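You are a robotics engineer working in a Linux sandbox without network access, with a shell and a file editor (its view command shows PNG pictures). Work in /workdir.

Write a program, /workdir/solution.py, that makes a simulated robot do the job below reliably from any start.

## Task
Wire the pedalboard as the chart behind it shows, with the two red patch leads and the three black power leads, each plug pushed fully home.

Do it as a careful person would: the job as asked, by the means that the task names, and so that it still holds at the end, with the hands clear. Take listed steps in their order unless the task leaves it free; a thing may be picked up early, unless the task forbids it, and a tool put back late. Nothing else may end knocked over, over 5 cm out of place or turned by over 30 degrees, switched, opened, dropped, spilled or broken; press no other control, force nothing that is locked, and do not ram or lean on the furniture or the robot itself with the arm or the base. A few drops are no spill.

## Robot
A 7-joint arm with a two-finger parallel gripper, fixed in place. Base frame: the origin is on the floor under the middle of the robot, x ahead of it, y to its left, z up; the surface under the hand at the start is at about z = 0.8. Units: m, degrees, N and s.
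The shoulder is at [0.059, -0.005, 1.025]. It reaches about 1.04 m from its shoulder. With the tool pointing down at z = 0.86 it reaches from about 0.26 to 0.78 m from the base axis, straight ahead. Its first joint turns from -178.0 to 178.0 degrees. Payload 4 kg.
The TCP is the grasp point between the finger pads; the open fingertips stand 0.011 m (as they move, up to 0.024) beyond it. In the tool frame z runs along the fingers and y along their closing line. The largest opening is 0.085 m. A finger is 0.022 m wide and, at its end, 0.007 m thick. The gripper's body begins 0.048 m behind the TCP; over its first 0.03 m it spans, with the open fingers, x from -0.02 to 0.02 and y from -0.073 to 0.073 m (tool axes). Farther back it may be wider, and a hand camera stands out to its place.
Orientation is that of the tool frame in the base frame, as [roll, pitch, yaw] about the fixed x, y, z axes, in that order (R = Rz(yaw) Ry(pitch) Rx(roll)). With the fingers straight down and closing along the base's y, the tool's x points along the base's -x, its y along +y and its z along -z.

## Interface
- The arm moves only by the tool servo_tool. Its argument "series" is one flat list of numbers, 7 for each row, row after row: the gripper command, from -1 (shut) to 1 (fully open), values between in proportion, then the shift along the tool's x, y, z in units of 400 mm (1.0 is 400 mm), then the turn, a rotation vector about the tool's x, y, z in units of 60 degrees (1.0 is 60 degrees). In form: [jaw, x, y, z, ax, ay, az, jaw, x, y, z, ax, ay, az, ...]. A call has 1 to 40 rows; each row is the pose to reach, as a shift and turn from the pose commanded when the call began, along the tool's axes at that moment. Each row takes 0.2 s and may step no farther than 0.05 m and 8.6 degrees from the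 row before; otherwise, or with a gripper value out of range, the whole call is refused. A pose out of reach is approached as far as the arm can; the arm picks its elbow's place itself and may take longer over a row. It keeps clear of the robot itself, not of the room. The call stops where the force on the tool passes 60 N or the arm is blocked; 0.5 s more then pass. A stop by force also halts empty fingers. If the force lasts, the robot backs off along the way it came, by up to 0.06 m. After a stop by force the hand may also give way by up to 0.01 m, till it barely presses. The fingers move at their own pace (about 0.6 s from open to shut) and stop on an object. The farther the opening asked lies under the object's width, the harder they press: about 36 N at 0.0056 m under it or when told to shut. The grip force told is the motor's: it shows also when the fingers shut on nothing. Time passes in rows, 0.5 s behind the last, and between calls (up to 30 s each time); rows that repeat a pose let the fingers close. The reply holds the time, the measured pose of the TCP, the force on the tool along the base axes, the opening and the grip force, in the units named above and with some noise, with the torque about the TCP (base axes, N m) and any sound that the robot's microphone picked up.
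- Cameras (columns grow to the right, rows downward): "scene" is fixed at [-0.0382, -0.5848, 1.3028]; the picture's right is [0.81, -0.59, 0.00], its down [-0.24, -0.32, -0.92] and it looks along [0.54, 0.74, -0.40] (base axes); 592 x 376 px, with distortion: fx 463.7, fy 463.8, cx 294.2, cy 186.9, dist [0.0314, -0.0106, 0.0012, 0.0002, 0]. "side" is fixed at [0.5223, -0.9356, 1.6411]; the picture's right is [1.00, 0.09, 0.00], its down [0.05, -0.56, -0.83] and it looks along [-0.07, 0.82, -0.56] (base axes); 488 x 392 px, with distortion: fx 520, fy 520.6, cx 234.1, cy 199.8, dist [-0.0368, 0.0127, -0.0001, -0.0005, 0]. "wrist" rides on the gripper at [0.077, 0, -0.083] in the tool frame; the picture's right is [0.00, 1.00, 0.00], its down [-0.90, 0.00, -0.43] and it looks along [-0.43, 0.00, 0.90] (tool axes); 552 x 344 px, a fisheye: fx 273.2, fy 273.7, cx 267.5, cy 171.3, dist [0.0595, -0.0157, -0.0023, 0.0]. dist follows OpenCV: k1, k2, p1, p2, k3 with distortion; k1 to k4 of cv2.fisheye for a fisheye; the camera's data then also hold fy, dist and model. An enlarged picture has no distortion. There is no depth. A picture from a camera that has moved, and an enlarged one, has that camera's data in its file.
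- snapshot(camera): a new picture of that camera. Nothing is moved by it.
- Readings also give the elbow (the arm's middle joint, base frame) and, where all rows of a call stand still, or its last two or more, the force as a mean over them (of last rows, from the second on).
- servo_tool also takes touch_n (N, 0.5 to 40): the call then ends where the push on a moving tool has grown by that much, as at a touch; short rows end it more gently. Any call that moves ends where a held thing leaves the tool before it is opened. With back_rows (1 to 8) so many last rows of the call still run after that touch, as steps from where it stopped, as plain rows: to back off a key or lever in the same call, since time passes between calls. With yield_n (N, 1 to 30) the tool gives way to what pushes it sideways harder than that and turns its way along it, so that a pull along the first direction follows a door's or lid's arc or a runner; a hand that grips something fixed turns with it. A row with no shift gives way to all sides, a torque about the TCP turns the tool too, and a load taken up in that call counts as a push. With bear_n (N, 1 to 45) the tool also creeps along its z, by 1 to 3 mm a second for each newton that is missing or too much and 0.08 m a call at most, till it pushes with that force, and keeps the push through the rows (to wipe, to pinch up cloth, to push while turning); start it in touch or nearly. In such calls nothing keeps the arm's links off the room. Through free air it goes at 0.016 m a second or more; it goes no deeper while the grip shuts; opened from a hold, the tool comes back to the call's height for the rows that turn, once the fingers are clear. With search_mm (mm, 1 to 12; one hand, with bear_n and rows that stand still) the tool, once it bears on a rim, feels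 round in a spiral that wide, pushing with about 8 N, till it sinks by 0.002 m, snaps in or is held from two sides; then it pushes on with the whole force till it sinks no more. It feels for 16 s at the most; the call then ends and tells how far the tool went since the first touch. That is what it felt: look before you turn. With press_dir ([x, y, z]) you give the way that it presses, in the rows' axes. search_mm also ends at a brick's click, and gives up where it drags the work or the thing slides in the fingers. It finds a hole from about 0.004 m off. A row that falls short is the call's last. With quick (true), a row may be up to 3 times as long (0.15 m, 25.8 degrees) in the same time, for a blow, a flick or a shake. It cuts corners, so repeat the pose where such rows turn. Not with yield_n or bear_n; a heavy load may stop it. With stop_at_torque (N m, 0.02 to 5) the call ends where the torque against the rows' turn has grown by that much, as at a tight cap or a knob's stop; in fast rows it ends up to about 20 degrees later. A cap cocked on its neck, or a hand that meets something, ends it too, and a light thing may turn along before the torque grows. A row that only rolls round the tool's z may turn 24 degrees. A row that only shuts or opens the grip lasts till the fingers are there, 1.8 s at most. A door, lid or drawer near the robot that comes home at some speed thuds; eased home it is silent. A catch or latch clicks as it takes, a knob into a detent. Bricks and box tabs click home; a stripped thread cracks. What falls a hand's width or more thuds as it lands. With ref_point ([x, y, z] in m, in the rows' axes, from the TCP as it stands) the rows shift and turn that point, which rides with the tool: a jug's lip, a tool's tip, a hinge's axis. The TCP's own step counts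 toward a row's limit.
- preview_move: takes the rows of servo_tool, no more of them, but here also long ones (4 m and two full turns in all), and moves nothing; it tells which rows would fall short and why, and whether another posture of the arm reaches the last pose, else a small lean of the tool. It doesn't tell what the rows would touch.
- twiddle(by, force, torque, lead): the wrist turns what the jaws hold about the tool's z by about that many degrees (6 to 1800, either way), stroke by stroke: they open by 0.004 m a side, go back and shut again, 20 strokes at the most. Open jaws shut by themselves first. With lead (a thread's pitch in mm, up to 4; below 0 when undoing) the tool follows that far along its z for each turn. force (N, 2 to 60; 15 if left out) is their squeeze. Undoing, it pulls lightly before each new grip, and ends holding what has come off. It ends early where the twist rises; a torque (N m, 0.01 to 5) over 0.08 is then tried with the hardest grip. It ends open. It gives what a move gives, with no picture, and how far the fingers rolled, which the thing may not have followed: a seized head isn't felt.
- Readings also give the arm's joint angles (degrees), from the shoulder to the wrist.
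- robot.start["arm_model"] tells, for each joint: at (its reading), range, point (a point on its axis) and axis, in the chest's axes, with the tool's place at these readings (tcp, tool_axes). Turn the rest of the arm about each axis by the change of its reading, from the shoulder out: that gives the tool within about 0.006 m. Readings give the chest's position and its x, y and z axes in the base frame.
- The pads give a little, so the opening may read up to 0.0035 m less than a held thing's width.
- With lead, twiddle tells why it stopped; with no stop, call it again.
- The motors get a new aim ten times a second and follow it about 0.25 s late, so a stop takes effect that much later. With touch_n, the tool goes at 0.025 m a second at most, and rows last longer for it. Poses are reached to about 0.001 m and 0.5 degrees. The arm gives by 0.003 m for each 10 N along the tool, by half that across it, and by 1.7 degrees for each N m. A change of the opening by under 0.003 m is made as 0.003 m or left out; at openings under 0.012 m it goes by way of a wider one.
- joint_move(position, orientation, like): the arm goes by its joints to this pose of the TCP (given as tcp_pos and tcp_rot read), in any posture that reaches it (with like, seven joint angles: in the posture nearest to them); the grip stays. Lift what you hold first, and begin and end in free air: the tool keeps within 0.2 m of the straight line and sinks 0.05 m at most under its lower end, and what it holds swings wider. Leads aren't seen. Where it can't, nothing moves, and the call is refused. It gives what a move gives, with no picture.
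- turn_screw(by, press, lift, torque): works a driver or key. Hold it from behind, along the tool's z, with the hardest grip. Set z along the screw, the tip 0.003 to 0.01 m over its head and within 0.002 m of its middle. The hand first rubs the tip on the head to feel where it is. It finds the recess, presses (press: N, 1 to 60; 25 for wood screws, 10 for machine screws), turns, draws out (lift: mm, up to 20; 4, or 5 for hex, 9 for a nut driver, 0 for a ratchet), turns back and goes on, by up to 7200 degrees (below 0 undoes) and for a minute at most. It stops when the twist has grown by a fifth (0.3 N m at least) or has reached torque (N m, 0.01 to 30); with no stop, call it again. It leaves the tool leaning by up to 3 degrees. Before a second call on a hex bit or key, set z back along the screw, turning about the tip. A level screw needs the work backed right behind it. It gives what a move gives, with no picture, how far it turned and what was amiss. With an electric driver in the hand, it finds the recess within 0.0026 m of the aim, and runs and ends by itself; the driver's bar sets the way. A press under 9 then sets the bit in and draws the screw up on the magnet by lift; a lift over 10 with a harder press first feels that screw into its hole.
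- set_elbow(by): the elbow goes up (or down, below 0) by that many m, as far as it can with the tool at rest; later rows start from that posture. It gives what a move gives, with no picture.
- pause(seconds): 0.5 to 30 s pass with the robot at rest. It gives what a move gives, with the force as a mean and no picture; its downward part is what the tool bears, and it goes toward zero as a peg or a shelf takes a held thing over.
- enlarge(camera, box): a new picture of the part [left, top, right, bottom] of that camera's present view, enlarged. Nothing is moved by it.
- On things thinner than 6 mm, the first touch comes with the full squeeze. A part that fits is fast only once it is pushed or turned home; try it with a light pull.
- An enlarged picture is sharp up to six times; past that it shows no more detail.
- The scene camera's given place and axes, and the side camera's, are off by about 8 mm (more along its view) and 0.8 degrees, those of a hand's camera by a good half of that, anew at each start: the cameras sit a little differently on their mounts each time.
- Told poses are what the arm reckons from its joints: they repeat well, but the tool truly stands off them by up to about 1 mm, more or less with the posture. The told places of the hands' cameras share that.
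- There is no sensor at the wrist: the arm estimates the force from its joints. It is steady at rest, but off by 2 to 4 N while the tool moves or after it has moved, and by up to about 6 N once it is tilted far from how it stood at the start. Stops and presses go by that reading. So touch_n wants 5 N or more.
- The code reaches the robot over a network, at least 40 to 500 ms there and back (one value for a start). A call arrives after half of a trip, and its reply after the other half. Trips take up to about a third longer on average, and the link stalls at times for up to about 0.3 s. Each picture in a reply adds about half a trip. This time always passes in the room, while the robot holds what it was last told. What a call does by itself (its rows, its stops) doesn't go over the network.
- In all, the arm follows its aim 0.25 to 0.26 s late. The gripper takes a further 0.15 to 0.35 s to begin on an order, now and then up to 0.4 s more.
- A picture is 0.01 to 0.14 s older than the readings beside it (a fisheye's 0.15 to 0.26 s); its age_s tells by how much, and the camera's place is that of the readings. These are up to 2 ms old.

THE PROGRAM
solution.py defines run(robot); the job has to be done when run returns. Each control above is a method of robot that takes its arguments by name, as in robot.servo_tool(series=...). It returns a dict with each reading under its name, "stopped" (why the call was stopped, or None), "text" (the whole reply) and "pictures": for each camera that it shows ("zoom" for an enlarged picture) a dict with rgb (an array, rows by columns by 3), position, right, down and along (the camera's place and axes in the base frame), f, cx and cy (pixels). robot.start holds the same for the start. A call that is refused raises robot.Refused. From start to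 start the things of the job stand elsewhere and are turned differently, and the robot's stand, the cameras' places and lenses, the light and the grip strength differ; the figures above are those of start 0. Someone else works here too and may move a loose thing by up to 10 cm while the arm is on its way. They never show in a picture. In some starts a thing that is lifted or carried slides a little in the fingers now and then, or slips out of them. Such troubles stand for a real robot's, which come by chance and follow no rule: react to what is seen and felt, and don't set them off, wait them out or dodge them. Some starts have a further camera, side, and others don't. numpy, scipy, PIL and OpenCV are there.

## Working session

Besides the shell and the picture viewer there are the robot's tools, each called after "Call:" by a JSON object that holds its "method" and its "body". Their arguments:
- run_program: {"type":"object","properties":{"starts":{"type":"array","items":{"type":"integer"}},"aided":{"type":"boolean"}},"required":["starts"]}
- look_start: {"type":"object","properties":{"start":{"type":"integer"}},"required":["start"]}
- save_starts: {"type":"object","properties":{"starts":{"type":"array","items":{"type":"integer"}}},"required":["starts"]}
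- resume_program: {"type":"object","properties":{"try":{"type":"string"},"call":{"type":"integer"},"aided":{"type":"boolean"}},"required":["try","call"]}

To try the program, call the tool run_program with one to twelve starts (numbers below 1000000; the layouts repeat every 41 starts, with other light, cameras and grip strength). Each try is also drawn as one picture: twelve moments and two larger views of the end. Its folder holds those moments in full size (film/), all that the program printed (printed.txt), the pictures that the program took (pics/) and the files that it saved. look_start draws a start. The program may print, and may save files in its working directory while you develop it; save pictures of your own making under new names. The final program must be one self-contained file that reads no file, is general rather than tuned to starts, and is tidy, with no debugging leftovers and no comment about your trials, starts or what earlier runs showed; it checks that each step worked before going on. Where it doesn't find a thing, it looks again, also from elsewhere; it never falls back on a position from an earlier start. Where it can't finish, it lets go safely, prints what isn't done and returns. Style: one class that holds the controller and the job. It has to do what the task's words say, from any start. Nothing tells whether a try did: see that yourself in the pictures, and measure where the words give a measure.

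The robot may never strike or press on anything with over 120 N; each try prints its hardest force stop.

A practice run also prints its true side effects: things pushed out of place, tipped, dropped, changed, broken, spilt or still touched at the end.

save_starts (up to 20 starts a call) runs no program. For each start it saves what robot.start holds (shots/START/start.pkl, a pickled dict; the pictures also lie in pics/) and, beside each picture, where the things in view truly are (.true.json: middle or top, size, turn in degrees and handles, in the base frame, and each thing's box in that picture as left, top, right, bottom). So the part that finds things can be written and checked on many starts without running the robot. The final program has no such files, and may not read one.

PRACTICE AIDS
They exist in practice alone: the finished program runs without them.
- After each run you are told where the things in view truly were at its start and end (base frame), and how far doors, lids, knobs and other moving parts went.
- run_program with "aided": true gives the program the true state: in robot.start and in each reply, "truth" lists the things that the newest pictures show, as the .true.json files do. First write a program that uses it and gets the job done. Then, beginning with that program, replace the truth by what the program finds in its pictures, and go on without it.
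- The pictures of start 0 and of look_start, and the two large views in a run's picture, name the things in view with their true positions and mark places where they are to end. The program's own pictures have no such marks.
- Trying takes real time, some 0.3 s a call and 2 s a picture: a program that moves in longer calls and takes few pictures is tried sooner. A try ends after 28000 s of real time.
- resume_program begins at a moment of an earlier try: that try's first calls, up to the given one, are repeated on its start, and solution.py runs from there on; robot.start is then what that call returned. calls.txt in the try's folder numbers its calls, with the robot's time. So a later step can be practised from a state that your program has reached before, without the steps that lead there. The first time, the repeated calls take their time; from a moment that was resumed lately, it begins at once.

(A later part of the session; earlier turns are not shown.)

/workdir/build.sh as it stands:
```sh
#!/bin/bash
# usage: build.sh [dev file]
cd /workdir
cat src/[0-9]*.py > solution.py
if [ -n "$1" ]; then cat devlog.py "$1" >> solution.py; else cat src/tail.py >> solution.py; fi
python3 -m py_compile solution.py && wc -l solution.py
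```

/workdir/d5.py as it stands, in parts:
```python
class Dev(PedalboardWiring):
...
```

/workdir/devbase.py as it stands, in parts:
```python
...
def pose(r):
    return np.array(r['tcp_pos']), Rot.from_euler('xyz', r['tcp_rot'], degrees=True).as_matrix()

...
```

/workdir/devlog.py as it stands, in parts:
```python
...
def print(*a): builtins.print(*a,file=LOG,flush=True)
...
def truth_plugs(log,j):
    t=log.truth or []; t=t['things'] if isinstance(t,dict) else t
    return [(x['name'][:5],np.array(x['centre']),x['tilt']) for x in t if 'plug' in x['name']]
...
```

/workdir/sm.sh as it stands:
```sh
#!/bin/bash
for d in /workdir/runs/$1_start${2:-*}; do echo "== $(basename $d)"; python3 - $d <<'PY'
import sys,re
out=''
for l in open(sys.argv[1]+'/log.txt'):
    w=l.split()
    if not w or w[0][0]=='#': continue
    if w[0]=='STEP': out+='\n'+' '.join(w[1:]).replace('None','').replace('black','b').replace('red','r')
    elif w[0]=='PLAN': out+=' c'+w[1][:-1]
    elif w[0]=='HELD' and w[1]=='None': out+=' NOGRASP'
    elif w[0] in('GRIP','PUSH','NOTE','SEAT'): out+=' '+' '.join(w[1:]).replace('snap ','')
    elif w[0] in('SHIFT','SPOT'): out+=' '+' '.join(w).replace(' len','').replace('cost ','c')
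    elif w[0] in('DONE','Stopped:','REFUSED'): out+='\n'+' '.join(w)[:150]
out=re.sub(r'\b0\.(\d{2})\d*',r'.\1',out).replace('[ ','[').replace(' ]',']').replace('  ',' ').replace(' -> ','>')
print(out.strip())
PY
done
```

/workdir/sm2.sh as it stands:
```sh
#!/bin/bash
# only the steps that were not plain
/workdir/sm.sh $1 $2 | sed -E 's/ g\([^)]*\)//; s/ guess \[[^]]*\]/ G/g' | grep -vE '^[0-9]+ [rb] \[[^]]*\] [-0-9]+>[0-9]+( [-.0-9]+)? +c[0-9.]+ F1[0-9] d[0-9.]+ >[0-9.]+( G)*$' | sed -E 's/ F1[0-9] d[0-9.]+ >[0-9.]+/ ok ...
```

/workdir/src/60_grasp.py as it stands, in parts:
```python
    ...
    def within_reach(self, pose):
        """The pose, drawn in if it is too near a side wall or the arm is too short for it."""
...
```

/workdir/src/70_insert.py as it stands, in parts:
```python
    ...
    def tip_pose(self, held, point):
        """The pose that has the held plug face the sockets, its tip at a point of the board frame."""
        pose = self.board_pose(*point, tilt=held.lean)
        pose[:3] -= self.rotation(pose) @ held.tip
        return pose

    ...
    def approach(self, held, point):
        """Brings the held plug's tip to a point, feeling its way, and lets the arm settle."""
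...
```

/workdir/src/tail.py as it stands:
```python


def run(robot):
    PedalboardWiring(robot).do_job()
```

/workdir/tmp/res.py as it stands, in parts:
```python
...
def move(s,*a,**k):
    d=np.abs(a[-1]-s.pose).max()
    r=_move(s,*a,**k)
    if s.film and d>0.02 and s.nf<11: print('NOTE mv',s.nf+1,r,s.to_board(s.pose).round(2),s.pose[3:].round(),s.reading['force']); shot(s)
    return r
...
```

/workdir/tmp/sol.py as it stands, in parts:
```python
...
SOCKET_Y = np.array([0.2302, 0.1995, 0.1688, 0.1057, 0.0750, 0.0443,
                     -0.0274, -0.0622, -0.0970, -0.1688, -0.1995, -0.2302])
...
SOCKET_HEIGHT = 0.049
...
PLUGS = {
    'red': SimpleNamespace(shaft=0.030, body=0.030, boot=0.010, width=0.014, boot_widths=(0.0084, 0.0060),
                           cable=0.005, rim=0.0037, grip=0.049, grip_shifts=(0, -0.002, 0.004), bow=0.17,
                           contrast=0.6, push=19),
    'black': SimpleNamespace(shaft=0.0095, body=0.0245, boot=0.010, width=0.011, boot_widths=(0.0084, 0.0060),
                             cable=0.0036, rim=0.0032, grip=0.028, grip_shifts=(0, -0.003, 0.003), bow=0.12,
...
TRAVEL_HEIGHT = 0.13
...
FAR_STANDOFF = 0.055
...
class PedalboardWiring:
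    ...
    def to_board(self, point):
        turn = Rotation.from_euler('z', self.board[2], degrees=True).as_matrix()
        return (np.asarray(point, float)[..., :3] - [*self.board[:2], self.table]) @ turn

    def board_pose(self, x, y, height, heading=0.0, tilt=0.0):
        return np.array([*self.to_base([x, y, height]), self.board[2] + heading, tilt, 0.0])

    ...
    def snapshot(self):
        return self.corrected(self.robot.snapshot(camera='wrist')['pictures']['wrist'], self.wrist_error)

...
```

```bash
cd /workdir && ./sm2.sh 042 | sed -E 's/SPOT \[[^]]*\] [-0-9]+ //; s/SHIFT /S/; s/ back [.0-9]+//'; cat runs/042*/printed.txt | head
```

```text
== 042_start71
2 r [-.14 .24] 76>2 c1.8 S.03
4 r [-.08 -.20] 110>5 -.13 c0.8 S.01 G
6 r [-.12 -.12] -47>9 c0.8 S.02
8 b [-.10 -.04] 71>4 c0.0 DRAW ok G
9 b [-.01 .00] 20>7 nomeasure G
10 b [-.01 .00] 17>7 nomeasure S.02
14 b [-.13 .19] -94>6 c0.0 nose S.01
16 b [-.10 .18] 61>1 c1.5 nose S.09
17 b [-.17 .15] 86>1 c2.5 S.01
DONE 10 521
== 042_start72
2 r [-.16 -.14] -75>9 c1.0 S.01
6 r [-.09 .13] -108>3 .28 c0.0 DRAWn ok
7 r [-.12 .29] 67>2 c0.8 S.07
9 b [-.14 -.00] 92>4 c1.4 S.08
12 b [-.17 .19] -63>6 c1.5 S.01
13 b [-.16 .22] -91>6 c0.0 DRAW ok
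14 b [-.15 .18] 81>1 c0.5 S.02
DONE 10 477
== 042_start73
2 r [-.13 -.01] 64>5 c1.1 S.03
5 r [-.18 .26] 80>2 c1.1 S.05
10 b [-.18 .13] -50>6 c1.0 nose S.02 nopinch
11 b [-.17 .12] -84>6 c0.8 nose DRAWne carryfail .01 True [-.18 .13 .03] held
12 b [-.17 .11] -66>6 c1.4 nose S.05
13 b [-.15 .11] -15>6 c2.4 S.07
14 b [-.20 .08] -142>6 S.01
17 b [-.05 -.16] 145>10 nomeasure
18 b [-.05 -.17] -20>10 c1.8 nose S.07
DONE 10 533
== 042_start74
1 WAY [-.16 .17] S.18
3 r [-.13 .25] 48>2 c0.7 S.04
6 r [-.14 -.10] -58>9 c1.2 S.01 nopinch G
7 r [-.14 -.10] -66>9 c1.0 DRAWn ok G
10 b [-.17 -.00] 105>4 c0.0 DRAW ok G
11 b [-.02 .03] 9>7 c10.7 nose S.06
12 b [-.07 .01] 29>7 c1.1 DRAW ok
14 b [-.17 .16] -88>1 c1.2 nose S.04
15 b [-.09 .17] -9>1 c2.1 S.05
16 b [-.06 .17] -13>1 c1.5 S.09 held RISESTOP moved [-12.7 -31.2 9.] located [-3. -1.3 -1.4]
17 b [-.09 .16] -12>1 c1.5 S.11
DONE 10 550
== 042_start77
1 r [-.09 .12] -115>3 .28 c0.0 DRAWn ok
2 r [-.15 .23] 45>2 c1.8 S.04 nopinch
3 r [-.15 .23] 70>2 c0.7 DRAWn ok
5 r [-.11 -.01] 58>5 c0.0 DRAW ok
7 b [-.08 -.01] -31>7 c0.0 DRAW ok
9 b [-.14 .16] 74>1 c1.4 S.07
DONE 10 417
== 042_start78
2 r [-.12 .26] 62>2 c1.2 S.07
5 r [-.14 -.18] -82>9 c0.8 S.06 G
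6 r [-.08 -.12] -55>9 c0.0 ok moved [-2. -1.7 0.8] located [2.1 1.8 -0.7]
8 b [-.10 -.02] -31>7 c0.7 DRAW ok
10 b [-.16 .14] 8>1 c0.1 S.02 nopinch
11 b [-.16 .14] 71>1 c0.1 DRAWne ok
12 b [-.24 -.20] -179>10 S.01
13 b [-.21 -.28] -153>8 c0.0 DRAW ok
14 b [-.02 -.09] -29>10 nomeasure
15 b [-.02 -.09] -31>10 nomeasure S.06 held
16 b [-.02 -.09] -7>10 c13.2 S.04 held
17 b [-.01 -0.1] -26>10 c10.3 S.04 nopinch
18 b [-.01 -.09] -27>10 c10.3 S.05 held
19 b [-.02 -.11] -24>10 c10.9 S.04 held RISESTOP RISESTOP G
20 b [-.15 -.11] -28>10 nomeasure S.01 7:0.6 8:None
22 b [-.03 -.13] 10>8 c10.3 S.08
23 b [-.18 -.08] 98>8 c0.0 ok 7:0.6
DONE 10 698
== 042_start80
1 r [-.09 .12] -108>3 .28 c0.0 DRAWn carryfail .01 True [-.09 .13 .17] held moved [-2.7 -6.8 1.7] located [-0.4 -0.5 -0.1]
2 r [-.08 .09] -102>3 .28 c0.0 DRAWn carryfail .01 True [-.08 .12 .15] held
4 r [-.14 -.11] -71>9 c1.3 S.03
5 r [-.09 -0.2] -65>9 c1.0 DRAW ok
6 r [-.08 .07] -107>3 .28 c0.0 DRAWn carryfail .01 True [-.08 .11 .15] held
7 b [-.17 -.12] 88>8 c0.0 FAIL d2.8 located [-0.5 -1.4 0.3]
8 b [-.11 .31] -82>1 c0.0 ok moved [2.6 3.8 -0.9] located [-0.7 0.1 -0.1]
9 b [-.04 .21] 37>6 c11.9 nose S.04
11 r [-.08 .04] -74>3 .28 c0.2 nose S.01
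12 r [-.09 .08] -73>3 .28 c0.0 DRAW ok
13 r [-.08 .15] 29>2 c1.5 S.01
14 r [-.08 .23] 47>2 c1.0 ok moved [2.9 2.8 -0.6] located [-0.5 0.2 -0.2]
16 b [-.12 -.14] -80>10 nomeasure
17 b [-.12 -.13] -75>10 nomeasure S.04 held
18 b [-.09 -.11] 87>10 c3.3 nose S.06
19 b [-.16 -.05] 98>10 c2.6 S.01 nopinch
20 b [-.17 -.05] 99>10 c2.6 NOGRASP S.07 nopinch
21 b [-.16 -.05] 100>10 c2.6 S.14
22 b [-.04 -.08] 43>10 c10.9 S.15 nopinch 8:0.6
23 b [-.04 -.08] 45>10 c10.9 S.16 nopinch
24 b [-.04 -.08] 41>10 c10.8 S.08
25 b [-.20 -.22] -123>10 c0.0 DRAW ok
26 b [-.06 -.18] -6>4 c4.7 nose S.08
28 b [-.16 -.18] -20>4 c0.3 nose S.01
29 b [-.17 -.25] -34>7 c0.0 DRAW ok
30 b [-.14 -.20] 7>4 c1.8 nose S.01
DONE 10 898
== 042_start89
3 r [-.08 .08] -109>3 .28 c0.0 carryfail .01 True [-.08 .09 .12] held G
5 b [-.19 -.16] 80>8 nomeasure
6 b [-.19 -.15] 79>8 nomeasure S.01
7 b [-.13 -.03] 60>8 c1.6 nose S.05
8 b [-.13 -.08] -122>8 c2.4 nose S.04 held
9 b [-.11 -.07] 89>8 c0.1 DRAWn ok
10 r [-.08 .06] -112>3 .28 c0.0 carryfail .01 True [-.08 .07 .09]
12 b [-.14 .19] 76>1 c0.0 ok moved [2.9 4.2 -0.5] located [-1.4 0.9 -0.5]
14 r [-.06 .16] 23>2 c1.5 S.01 held
15 r [-.06 .22] 35>2 c1.4 NOGRASP S.07
18 b [-.18 -.01] 116>7 c1.6 S.05
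19 b [-.10 -.03] 139>7 c1.2 nose S.09
DONE 10 590
```

```bash
cd /workdir && cat > tmp/x5.py <<'E'
def where(s):
    r=s.robot.snapshot(camera='scene'); T=[t for t in truth_plugs(s.robot,s) if t[0]=='power']
    things=s.robot.truth; things=things['things'] if isinstance(things,dict) else things
    out=[]
    for x in things:
        if x['name']=='power plug':
            c=s.to_board(np.array(x['centre']))
            if min(np.linalg.norm(c[:2]-o) for o in s.others)>0.012 and np.linalg.norm(c[:2]-s.to_board(s.pose)[:2])>0.02: out.append((c.round(3).tolist(),x['tilt']))
    return out
def carry(s,held,index,landing):
    s.others=[s.to_board(p.middle)[:2] for p in s.remembered if p.colour=='black' and abs(s.to_board(p.middle)[1])>0.14]
    s.move(np.r_[s.pose[:2],s.table+0.27,s.pose[3:]],step=0.01,touch_n=7)
    for H,X,H2 in ((0.34,-0.1,0.27),(0.38,-0.07,0.30),(0.38,-0.07,0.34)):
      for index,d in ((4,-0.16),(7,0.14),(4,-0.2),(7,0.18)):
        y=SOCKET_Y[index]+d
        goal=s.tip_pose(held,[-FAR_STANDOFF,SOCKET_Y[index],0]); goal[2]=s.table+TRAVEL_HEIGHT
        W=[s.within_reach(p) for p in (np.r_[s.pose[:2],s.table+0.27,s.pose[3],0,0],s.board_pose(X,y,H),s.board_pose(X,y,H2))]
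        ok=[s.move(w,step=0.01,touch_n=7) for w in W+[goal]]
        s.approach(held,np.array([-FAR_STANDOFF,SOCKET_Y[index],SOCKET_HEIGHT])); s.approach(held,np.array([-0.004,SOCKET_Y[index],SOCKET_HEIGHT]))
        print('NOTE L',H,X,H2,index,'y %.3f'%y,'x %.3f'%s.to_board(W[1])[0],all(ok),where(s))
        s.move(goal)
    raise SystemExit
Dev.carry=carry
E
python3 mkres.py 035_79 3 tmp/x5.py
```

```text
1915 solution.py
call 97
```

Call:
{"method": "resume_program", "body": {"try": "035_start79", "call": 97, "aided": true}}

```text
start 79: the program ran to its end; ended at 678 s after 136 calls; force stops 0; side effects: power lead a is still touched; picture: runs/043_start79/film.png
truly, at the start (base frame, m): red patch lead middle [0.263, 0.509, 0.803]; patch plug middle [0.303, 0.397, 0.807], turned 131.0 degrees; patch plug middle [0.344, 0.422, 0.807], turned -159.0 degrees; red patch lead middle [0.528, 0.157, 0.803]; patch plug middle [0.433, 0.234, 0.807], turned -156.0 degrees; patch plug middle [0.473, 0.261, 0.807], turned -166.0 degrees; black power lead middle [0.147, 0.491, 0.802]; power plug middle [0.184, 0.386, 0.805], turned -159.0 degrees; power plug middle [0.225, 0.411, 0.805], turned 127.0 degrees; black power lead middle [0.357, 0.239, 0.802]; power plug middle [0.267, 0.305, 0.805], turned -147.0 degrees; power plug middle [0.303, 0.337, 0.805], turned 67.0 degrees; black power lead middle [0.532, -0.007, 0.802]; power plug middle [0.48, 0.092, 0.805], turned 15.0 degrees; power plug middle [0.527, 0.104, 0.805], turned 15.0 degrees
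truly, at the end (base frame, m): red patch lead middle [0.263, 0.509, 0.803]; patch plug middle [0.303, 0.397, 0.807], turned 131.0 degrees; patch plug middle [0.344, 0.422, 0.807], turned -159.0 degrees; red patch lead middle [0.433, 0.243, 0.829]; patch plug middle [0.431, 0.391, 0.849], turned -42.0 degrees; patch plug middle [0.577, 0.236, 0.849], turned 131.0 degrees; black power lead middle [0.147, 0.491, 0.802]; power plug middle [0.184, 0.386, 0.805], turned -159.0 degrees; power plug middle [0.225, 0.411, 0.805], turned 127.0 degrees; black power lead middle [0.35, 0.236, 0.842]; power plug middle [0.453, 0.265, 0.912], turned -8.0 degrees; power plug middle [0.326, 0.33, 0.806], turned 70.0 degrees; black power lead middle [0.532, -0.007, 0.802]; power plug middle [0.48, 0.092, 0.805], turned 15.0 degrees; power plug middle [0.527, 0.104, 0.806], turned 15.0 degrees; pedalboard middle [0.509, 0.404, 0.845], turned -47.0 degrees
```

```bash
cd /workdir && grep "^NOTE\|^STEP" runs/043_start79/log.txt | cut -c1-140
```

```text
STEP 1 black [-0.182  0.093] 89 -> 4 None
NOTE L 0.34 -0.1 0.27 4 y -0.085 x -0.100 True [([-0.049, 0.03, 0.006], 90)]
NOTE L 0.34 -0.1 0.27 7 y 0.078 x -0.100 True [([-0.067, 0.009, 0.006], 90)]
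NOTE L 0.34 -0.1 0.27 4 y -0.125 x -0.100 True [([-0.084, -0.053, 0.006], 90)]
NOTE L 0.34 -0.1 0.27 7 y 0.118 x -0.100 True [([-0.075, -0.028, 0.006], 90)]
NOTE L 0.38 -0.07 0.3 4 y -0.085 x -0.070 True [([-0.126, -0.1, 0.017], 40)]
NOTE L 0.38 -0.07 0.3 7 y 0.078 x -0.070 True [([-0.085, -0.066, 0.007], 83)]
NOTE L 0.38 -0.07 0.3 4 y -0.125 x -0.070 True [([-0.128, -0.131, 0.008], 77)]
NOTE L 0.38 -0.07 0.3 7 y 0.118 x -0.070 True [([-0.14, 0.047, 0.006], 86)]
NOTE L 0.38 -0.07 0.34 4 y -0.085 x -0.070 True [([-0.123, -0.004, 0.016], 44)]
NOTE L 0.38 -0.07 0.34 7 y 0.078 x -0.070 True [([-0.112, 0.026, 0.006], 90)]
NOTE L 0.38 -0.07 0.34 4 y -0.125 x -0.070 True [([-0.153, -0.03, 0.009], 73)]
NOTE L 0.38 -0.07 0.34 7 y 0.118 x -0.070 True [([-0.122, 0.073, 0.006], 90)]
```

```bash
cd /workdir && cat > t_part2.py <<'E'
import re,glob,sys,numpy as np
SY=[0.2302,0.1995,0.1688,0.1057,0.0750,0.0443,-0.0274,-0.0622,-0.0970,-0.1688,-0.1995,-0.2302]; O={1:6,6:1,4:7,7:4,8:10,10:8}
rows=[]
for d in sorted(sum([glob.glob('runs/%s_*'%r) for r in sys.argv[1:]],[])):
    txt=open(d+'/log.txt').read(); blocks=re.split(r'^(?=PLUGS )',txt,flags=re.M)[1:]
    PP=[eval(b.split('\n')[0].split(' ',2)[2].replace('np.True_','True').replace('np.False_','False')) for b in blocks]
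    for k,b in enumerate(blocks[:-1]):
        m=re.search(r'^STEP \d+ black \[\s*(\S+)\s+(\S+?)\s*\] (\S+) -> (\d+) (\S+)',b,re.M)
        if not m or any(p[4] for p in PP[k]) or not any(p[4] for p in PP[k+1]): continue
        x,y,h,i=float(m[1]),float(m[2]),int(m[3]),int(m[4])
        c=sorted([p for p in PP[k] if p[0]=='b'],key=lambda p:np.hypot(p[1][0]-x,p[1][1]-y)+abs(p[2]-h)/1000)
        o=c[1]; l=[p for p in PP[k+1] if p[4]][0]; n=0
        while k+1+n<len(PP) and any(p[4] for p in PP[k+1+n]): n+=1
        side=np.sign(SY[O[i]]-SY[i])
        rows.append((i,side*(o[1][1]-SY[i]),'%s>%d %s%s dy%+.2f px%.2f => x%.2f dy%+.2f n%d%s'%(d[10+4:],i,'O' if o[1][0]<x else 'i','D' if 'DRAW' in b else ' ',side*(o[1][1]-SY[i]),o[1][0],l[1][0],side*(l[1][1]-SY[i]),n,'' if m[5]=='None' else ' L')))
rows.sort(); L=[r[2] for r in rows]; h=(len(L)+1)//2
for a,b in zip(L[:h],L[h:]+['']): print('%-48s| %s'%(a,b))
E
python3 t_part2.py 032 035 038 042
```

```text
80>1 O  dy-0.11 px-0.16 => x-0.04 dy-0.01 n2    | 62>7 O  dy+0.09 px-0.20 => x-0.20 dy+0.16 n1
65>1 O  dy-0.09 px-0.21 => x-0.07 dy+0.08 n2    | 73>7 O  dy+0.11 px-0.19 => x-0.19 dy+0.14 n1
75>1 OD dy-0.02 px-0.22 => x-0.38 dy+0.02 n3    | 110>7 O  dy+0.11 px-0.15 => x-0.16 dy+0.14 n1
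41>1 O  dy-0.01 px-0.22 => x-0.21 dy+0.10 n1    | 59>7 OD dy+0.11 px-0.19 => x-0.20 dy+0.17 n1
94>1 O  dy-0.00 px-0.21 => x-0.22 dy+0.09 n1    | 63>7 OD dy+0.12 px-0.19 => x-0.37 dy+0.07 n2
46>1 O  dy+0.05 px-0.18 => x-0.19 dy+0.06 n2    | 46>7 O  dy+0.12 px-0.23 => x-0.22 dy+0.17 n1
73>1 O  dy+0.07 px-0.18 => x-0.18 dy+0.07 n6    | 42>7 O  dy+0.13 px-0.21 => x-0.21 dy+0.16 n1
61>1 i  dy+0.21 px-0.05 => x-0.07 dy+0.18 n1    | 65>7 O  dy+0.13 px-0.22 => x-0.21 dy+0.16 n1
60>4 i  dy-0.01 px-0.14 => x-0.04 dy-0.03 n4    | 96>7 O  dy+0.13 px-0.20 => x-0.20 dy+0.15 n1
45>4 i  dy+0.00 px-0.16 => x-0.16 dy-0.01 n1    | 70>7 O  dy+0.14 px-0.20 => x-0.20 dy+0.17 n1
72>4 i  dy+0.04 px-0.18 => x-0.19 dy+0.09 n1    | 41>7 O  dy+0.14 px-0.18 => x-0.18 dy+0.20 n1
77>4 i  dy+0.06 px-0.16 => x-0.09 dy+0.09 n1    | 79>7 OD dy+0.16 px-0.18 => x-0.36 dy+0.07 n3
78>4 i  dy+0.08 px-0.13 => x-0.10 dy+0.10 n1    | 56>7 i  dy+0.29 px-0.14 => x-0.07 dy+0.26 n3
74>4 iD dy+0.08 px-0.15 => x-0.03 dy+0.04 n2    | 61>7 i  dy+0.39 px-0.03 => x-0.11 dy+0.28 n1
67>4 i  dy+0.10 px-0.12 => x-0.12 dy+0.04 n3    | 67>8 iD dy-0.15 px-0.14 => x-0.06 dy-0.15 n2
75>4 i  dy+0.12 px-0.14 => x-0.13 dy+0.12 n2    | 80>8 i  dy+0.03 px-0.12 => x-0.12 dy+0.04 n10
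89>4 O  dy+0.13 px-0.18 => x-0.18 dy+0.08 n3    | 41>8 i  dy+0.07 px-0.09 => x-0.05 dy+0.07 n2
71>4 iD dy+0.14 px-0.06 => x-0.01 dy+0.07 n3    | 73>8 i  dy+0.08 px-0.08 => x-0.06 dy+0.07 n3
48>4 i  dy+0.15 px-0.18 => x-0.18 dy+0.13 n1    | 78>8 iD dy+0.10 px-0.19 => x-0.02 dy+0.00 n7
53>6 i  dy+0.15 px-0.14 => x-0.12 dy+0.13 n1    | 53>8 i  dy+0.10 px-0.06 => x-0.06 dy+0.08 n2
56>6 O  dy+0.16 px-0.20 => x-0.21 dy+0.19 n1    | 75>8 i  dy+0.10 px-0.12 => x-0.10 dy+0.10 n1
78>6 i  dy+0.17 px-0.17 => x-0.16 dy+0.17 n2    | 94>8 i  dy+0.10 px-0.06 => x-0.06 dy+0.08 n2
42>6 i  dy+0.17 px-0.10 => x-0.15 dy+0.13 n3    | 59>8 i  dy+0.11 px-0.13 => x-0.11 dy+0.11 n1
59>6 i  dy+0.18 px-0.14 => x-0.13 dy+0.16 n1    | 60>8 i  dy+0.12 px-0.14 => x-0.12 dy+0.12 n1
69>6 O  dy+0.19 px-0.11 => x-0.12 dy+0.20 n1    | 46>8 i  dy+0.12 px-0.13 => x-0.11 dy+0.11 n1
110>6 i  dy+0.19 px-0.17 => x-0.17 dy+0.19 n3   | 74>8 i  dy+0.13 px-0.16 => x-0.14 dy+0.13 n1
74>6 i  dy+0.19 px-0.17 => x-0.17 dy+0.19 n5    | 79>8 i  dy+0.13 px-0.13 => x-0.11 dy+0.12 n1
45>6 i  dy+0.21 px-0.12 => x-0.12 dy+0.20 n2    | 63>8 i  dy+0.14 px-0.15 => x-0.13 dy+0.13 n1
77>6 i  dy+0.21 px-0.16 => x-0.14 dy+0.20 n2    | 71>8 i  dy+0.17 px-0.16 => x-0.14 dy+0.15 n1
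63>6 i  dy+0.22 px-0.15 => x-0.17 dy+0.21 n3    | 77>10 O  dy-0.00 px-0.19 => x-0.17 dy+0.11 n1
70>6 i  dy+0.22 px-0.15 => x-0.17 dy+0.21 n1    | 42>10 O  dy+0.01 px-0.20 => x-0.21 dy+0.11 n1
60>6 i  dy+0.22 px-0.16 => x-0.15 dy+0.19 n5    | 96>10 O  dy+0.03 px-0.18 => x-0.17 dy+0.11 n1
79>6 i  dy+0.23 px-0.14 => x-0.16 dy+0.22 n1    | 55>10 O  dy+0.03 px-0.18 => x-0.16 dy+0.11 n1
71>6 i  dy+0.23 px-0.09 => x-0.10 dy+0.22 n3    | 62>10 O  dy+0.03 px-0.20 => x-0.19 dy+0.11 n1
67>6 i  dy+0.24 px-0.11 => x-0.14 dy+0.24 n1    | 65>10 O  dy+0.04 px-0.20 => x-0.20 dy+0.11 n1
96>6 i  dy+0.25 px-0.06 => x-0.08 dy+0.24 n1    | 72>10 O  dy+0.04 px-0.19 => x-0.19 dy+0.04 n1
55>6 i  dy+0.25 px-0.05 => x-0.08 dy+0.24 n1    | 48>10 O  dy+0.05 px-0.21 => x-0.20 dy+0.04 n3
48>6 i  dy+0.26 px-0.15 => x-0.15 dy+0.22 n1    | 89>10 O  dy+0.05 px-0.21 => x-0.20 dy+0.04 n5
89>6 i  dy+0.26 px-0.15 => x-0.14 dy+0.22 n1    | 45>10 O  dy+0.05 px-0.18 => x-0.17 dy+0.12 n1
72>6 iD dy+0.27 px-0.12 => x-0.16 dy+0.21 n2    | 56>10 O  dy+0.05 px-0.18 => x-0.17 dy+0.11 n1
62>6 i  dy+0.28 px-0.12 => x-0.14 dy+0.25 n1    | 70>10 O  dy+0.05 px-0.17 => x-0.17 dy+0.12 n1
80>7 iD dy-0.14 px-0.15 => x-0.15 dy-0.14 n2    | 110>10 O  dy+0.07 px-0.21 => x-0.21 dy+0.13 n1
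53>7 O  dy+0.04 px-0.19 => x-0.18 dy+0.12 n1    | 78>10 i  dy+0.11 px-0.03 => x-0.04 dy+0.07 n2
94>7 O  dy+0.04 px-0.19 => x-0.18 dy+0.12 n1    | 61>10 O  dy+0.26 px-0.23 => x-0.21 dy+0.22 n1
```

```bash
cd /workdir && ls && wc -l src/*.py && cat build.sh && cat src/00_head.py src/10_motion.py
```

```text
__pycache__
ba0.py
build.sh
d1.py
d2.py
d3.py
d4.py
d5.py
devbase.py
devdraw.py
devlog.py
ed.py
f.sh
geo.py
grid.py
hk.sh
kin.py
lg.sh
mkres.py
mont.py
mv.py
off.py
pics
ring.py
runs
shots
show.sh
showp.py
sm.sh
sm2.sh
solution.py
src
start0
t_c2.py
t_ch.py
t_chart.py
t_coarse.py
t_det.py
t_edge.py
t_edge2.py
t_en.py
t_g2.py
t_g3.py
t_g4.py
t_go.py
t_grip.py
t_grip0.py
t_grip1.py
t_lay.py
t_mos.py
t_nose.py
t_part.py
t_part2.py
t_rail.py
t_seam.py
t_seat.py
t_seat2.py
t_seat3.py
t_shade.py
t_sv.py
t_sv2.py
t_wall.py
t_wall2.py
tmp
vis.py
x1.py
   89 src/00_head.py
  135 src/10_motion.py
   78 src/20_camera.py
  143 src/30_board.py
   55 src/40_chart.py
  321 src/50_leads.py
  223 src/60_grasp.py
  153 src/65_shift.py
   78 src/67_inhand.py
  184 src/70_insert.py
  265 src/80_job.py
    4 src/tail.py
 1728 total
#!/bin/bash
# usage: build.sh [dev file]
cd /workdir
cat src/[0-9]*.py > solution.py
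if [ -n "$1" ]; then cat devlog.py "$1" >> solution.py; else cat src/tail.py >> solution.py; fi
python3 -m py_compile solution.py && wc -l solution.py
"""Wires a pedalboard as the chart behind it shows.

Lengths are in metres and angles in degrees. A pose is [x, y, z, heading, tilt, roll] in the base
frame: heading is the way a held plug points (the hand camera rides behind it), tilt swings the
fingers toward the heading and roll turns them about it. The board frame has its origin on the table
under the middle of the socket faces, x into the pedals and y to the left.
"""
from itertools import combinations, product
from types import SimpleNamespace

import cv2
import numpy as np
from scipy.optimize import least_squares
from scipy.spatial.transform import Rotation

FINGERS_DOWN = np.diag([-1.0, 1.0, -1.0])
UP = np.array([0.0, 0.0, 1.0])

# The pedalboard, from left to right.
SOCKET_NAMES = ['TUNER IN', 'TUNER 9V', 'TUNER OUT', 'DRIVE IN', 'DRIVE 9V', 'DRIVE OUT',
                'POWER 1', 'POWER 2', 'POWER 3', 'ECHO IN', 'ECHO 9V', 'ECHO OUT']
SOCKET_Y = np.array([0.2302, 0.1995, 0.1688, 0.1057, 0.0750, 0.0443,
                     -0.0274, -0.0622, -0.0970, -0.1688, -0.1995, -0.2302])
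SOCKET_COLOUR = ['red', 'black', 'red'] * 2 + ['black'] * 3 + ['red', 'black', 'red']
SOCKET_HEIGHT = 0.049
BOARD_HALF_LENGTH = 0.265
PEDALS_HALF_LENGTH = 0.252
BOARD_DEPTH = 0.12
TABLE_DEPTH = 0.235
TABLE_WIDTH = 0.795
TABLE_LIP = 0.017
WALL_X = 0.16
SIDE_WALL_GAP = 0.1

# The plugs: lengths from the tip backward, the diameters, and the rim of the matching socket.
PLUGS = {
    'red': SimpleNamespace(shaft=0.030, body=0.030, boot=0.010, width=0.014, boot_widths=(0.0084, 0.0060),
                           cable=0.005, rim=0.0037, grip=0.049, grip_shifts=(0, -0.002, 0.004), bow=0.17,
                           contrast=0.6, push=19),
    'black': SimpleNamespace(shaft=0.0095, body=0.0245, boot=0.010, width=0.011, boot_widths=(0.0084, 0.0060),
                             cable=0.0036, rim=0.0032, grip=0.028, grip_shifts=(0, -0.003, 0.003), bow=0.12,
                             contrast=0.25, push=13),
}

CABLE_LENGTH = 0.345
FULL_OPENING = 0.085
FINGER_REACH = 0.0242
FINGER_WIDTH = 0.022
ARM_REACH = 0.728
WRIST_TO_TCP = 0.3095
TRAVEL_HEIGHT = 0.13
CLEAR_HEIGHT = 0.09
FAR_STANDOFF = 0.055
STANDOFF = 0.02
PULL_LIMIT = 7.0
MOST_TRIES = 10


class Unfinished(Exception):
    """The job can't be carried on."""


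class PedalboardWiring:
    """The controller and the job."""

    def __init__(self, robot):
        self.robot = robot
        self.pose = np.zeros(6)
        self.snapped = False
        self.note(robot.start)
        self.aim = self.pose
        self.jaw = 1.0
        self.table = 0.8
        self.board = np.zeros(3)
        self.wrist = robot.start['pictures']['wrist']
        self.wrist_place = self.axes.T @ (np.array(self.wrist['position']) - self.pose[:3])
        self.wrist_axes = self.axes.T @ self.camera_axes(self.wrist)
        self.wrist_error = np.zeros(6)
        self.seam = None
        self.board_look = None
        self.board_in_doubt = False
        self.chart = []
        self.filled = {}
        self.remembered = []
        self.bad_spots = []
        self.tried_spots = []
        self.cleared = []
        self.reseated = []

    # ------------------------------------------------------------------ moving

    @staticmethod
    def rotation(pose):
        angles = [pose[3], -pose[4], pose[5]]
        return Rotation.from_euler('ZYX', angles, degrees=True).as_matrix() @ FINGERS_DOWN

    @staticmethod
    def direction(heading):
        return np.array([np.cos(np.radians(heading)), np.sin(np.radians(heading)), 0.0])

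    @staticmethod
    def wrap(angle, middle=0.0):
        return (angle - middle + 180.0) % 360.0 - 180.0 + middle

    def note(self, reply):
        """Takes the readings of a reply over."""
        self.reading = reply
        self.snapped |= 'snap' in str(reply.get('heard'))
        self.axes = Rotation.from_euler('xyz', reply['tcp_rot'], degrees=True).as_matrix()
        yaw, pitch, roll = Rotation.from_matrix(self.axes @ FINGERS_DOWN).as_euler('ZYX', degrees=True)
        self.pose = np.array([*reply['tcp_pos'], self.wrap(yaw, self.pose[3]), -pitch, roll])

    def servo(self, poses, **options):
        """One call of the servo, with a row for each pose."""
        series, axes = [], self.rotation(self.aim)
        for pose in poses:
            shift = axes.T @ (pose[:3] - self.aim[:3])
            turn = Rotation.from_matrix(axes.T @ self.rotation(pose)).as_rotvec(degrees=True)
            series += [self.jaw, *(shift / 0.4), *(turn / 60.0)]
        reply = self.robot.servo_tool(series=[float(value) for value in series], **options)
        self.pose[3] = (self.pose[3] + poses[-1][3]) / 2
        self.note(reply)
        # The commanded pose isn't told. After a free move it lies between the one asked and the one reached.
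        free = not reply['stopped'] and np.linalg.norm(self.pose[:3] - poses[-1][:3]) < 0.002
        self.aim = 0.6 * poses[-1] + 0.4 * self.pose if free else self.pose
        return reply

    def move(self, *waypoints, step=0.04, turn=7.5, **options):
        """Goes through the waypoints in straight lines and tells whether it arrived."""
        poses, last = [], self.aim
        for waypoint in waypoints:
            change = np.asarray(waypoint, float) - last
            count = max(1, int(np.ceil(max(np.linalg.norm(change[:3]) / step,
                                           np.linalg.norm(change[3:]) / turn))))
            poses += [last + change * (k + 1) / count for k in range(count)]
            last = poses[-1]
        poses += [last] * (1 if options else 4)
        while poses:
            count = 1
            while count < min(40, len(poses)) and abs(poses[count][3] - self.pose[3]) < 150:
                count += 1
            part, poses = poses[:count], poses[count:]
            reply = self.servo(part, **options)
            if reply['stopped'] or not self.is_at(part[-1]):
                return False
        return True

    def is_at(self, pose):
        return (np.linalg.norm(self.pose[:3] - pose[:3]) < 0.006
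                and np.abs(self.pose[3:] - pose[3:]).max() < 3.0)

    def set_opening(self, opening):
        """Sets the opening that the next move asks for."""
        self.jaw = float(np.clip(2 * opening / FULL_OPENING - 1, -1, 1))

    def tool_for(self, joints):
        """The tool's position and axes at the given joint angles."""
        model = self.robot.start['arm_model']
        turn, shift = np.eye(3), np.zeros(3)
        for axis, point, at, angle in zip(model['axis'], model['point'], model['at'], joints):
            step = Rotation.from_rotvec(np.multiply(axis, angle - at), degrees=True).as_matrix()
            shift = shift + turn @ (point - step @ point)
            turn = turn @ step
        position = turn @ model['tcp'] + shift + self.robot.start['chest position']
        return position, turn @ np.transpose(model['tool_axes'])

    def take_posture(self, joints, pose=None):
        """Goes by the joints to a posture, or to a pose in the posture nearest to it."""
        position, axes = self.tool_for(joints) if pose is None else (pose[:3], self.rotation(pose))
        try:
            reply = self.robot.joint_move(
                position=[float(value) for value in position],
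                orientation=Rotation.from_matrix(axes).as_euler('xyz', degrees=True).tolist(),
                like=[float(angle) for angle in joints])
        except self.robot.Refused:
            return False
        self.pose[3] = self.board[2]
        self.note(reply)
        self.aim = self.pose
        return not reply['stopped'] and np.linalg.norm(self.pose[:3] - position) < 0.02

    def bearing(self, point):
        """The way to a point as seen from the arm's first joint."""
        offset = point[:2] - self.shoulder()[:2]
        return np.degrees(np.arctan2(offset[1], offset[0]))

    def shoulder(self):
        points, chest = self.robot.start['arm_model']['point'], self.robot.start['chest position']
        return np.array([points[0][0], points[0][1], points[1][2]]) + chest

    def turn_wrist_over(self, bearing):
        """Folds the arm so that the wrist can turn over, which brings the camera behind the fingers."""
        joints = self.reading['joint angles']
        folded = [bearing, -18, 0, 126, 0, 20, np.clip(joints[6], -150, 150)]
        if not self.take_posture(folded):
            self.take_posture(np.add(joints, folded) / 2)
            self.take_posture(folded)
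        if not self.look_ahead(bearing):
            raise Unfinished('the wrist could not be turned over')

    def look_ahead(self, bearing):
        """Raises the hand so that its camera sees the table and the wall behind it."""
        return self.take_posture([bearing, -20, 0, 122, -165, -16, -14])

    def take_working_posture(self, pose):
        """Goes to a pose with the elbow on the right, where the hand can turn far both ways."""
        joints = [self.bearing(pose) - 48, 26, -72, 91, -155, -81, -26]
        if not self.take_posture(joints, pose):
            if not (self.take_posture(joints) and self.move(pose)):
                raise Unfinished('the arm could not take its working posture')

    def to_base(self, point, board=None):
        """Board coordinates to base coordinates."""
        x, y, heading = self.board if board is None else board
        turn = Rotation.from_euler('z', heading, degrees=True).as_matrix()
        return np.asarray(point, float) @ turn.T + [x, y, self.table]

    def to_board(self, point):
        turn = Rotation.from_euler('z', self.board[2], degrees=True).as_matrix()
        return (np.asarray(point, float)[..., :3] - [*self.board[:2], self.table]) @ turn

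    def board_pose(self, x, y, height, heading=0.0, tilt=0.0):
        return np.array([*self.to_base([x, y, height]), self.board[2] + heading, tilt, 0.0])
```

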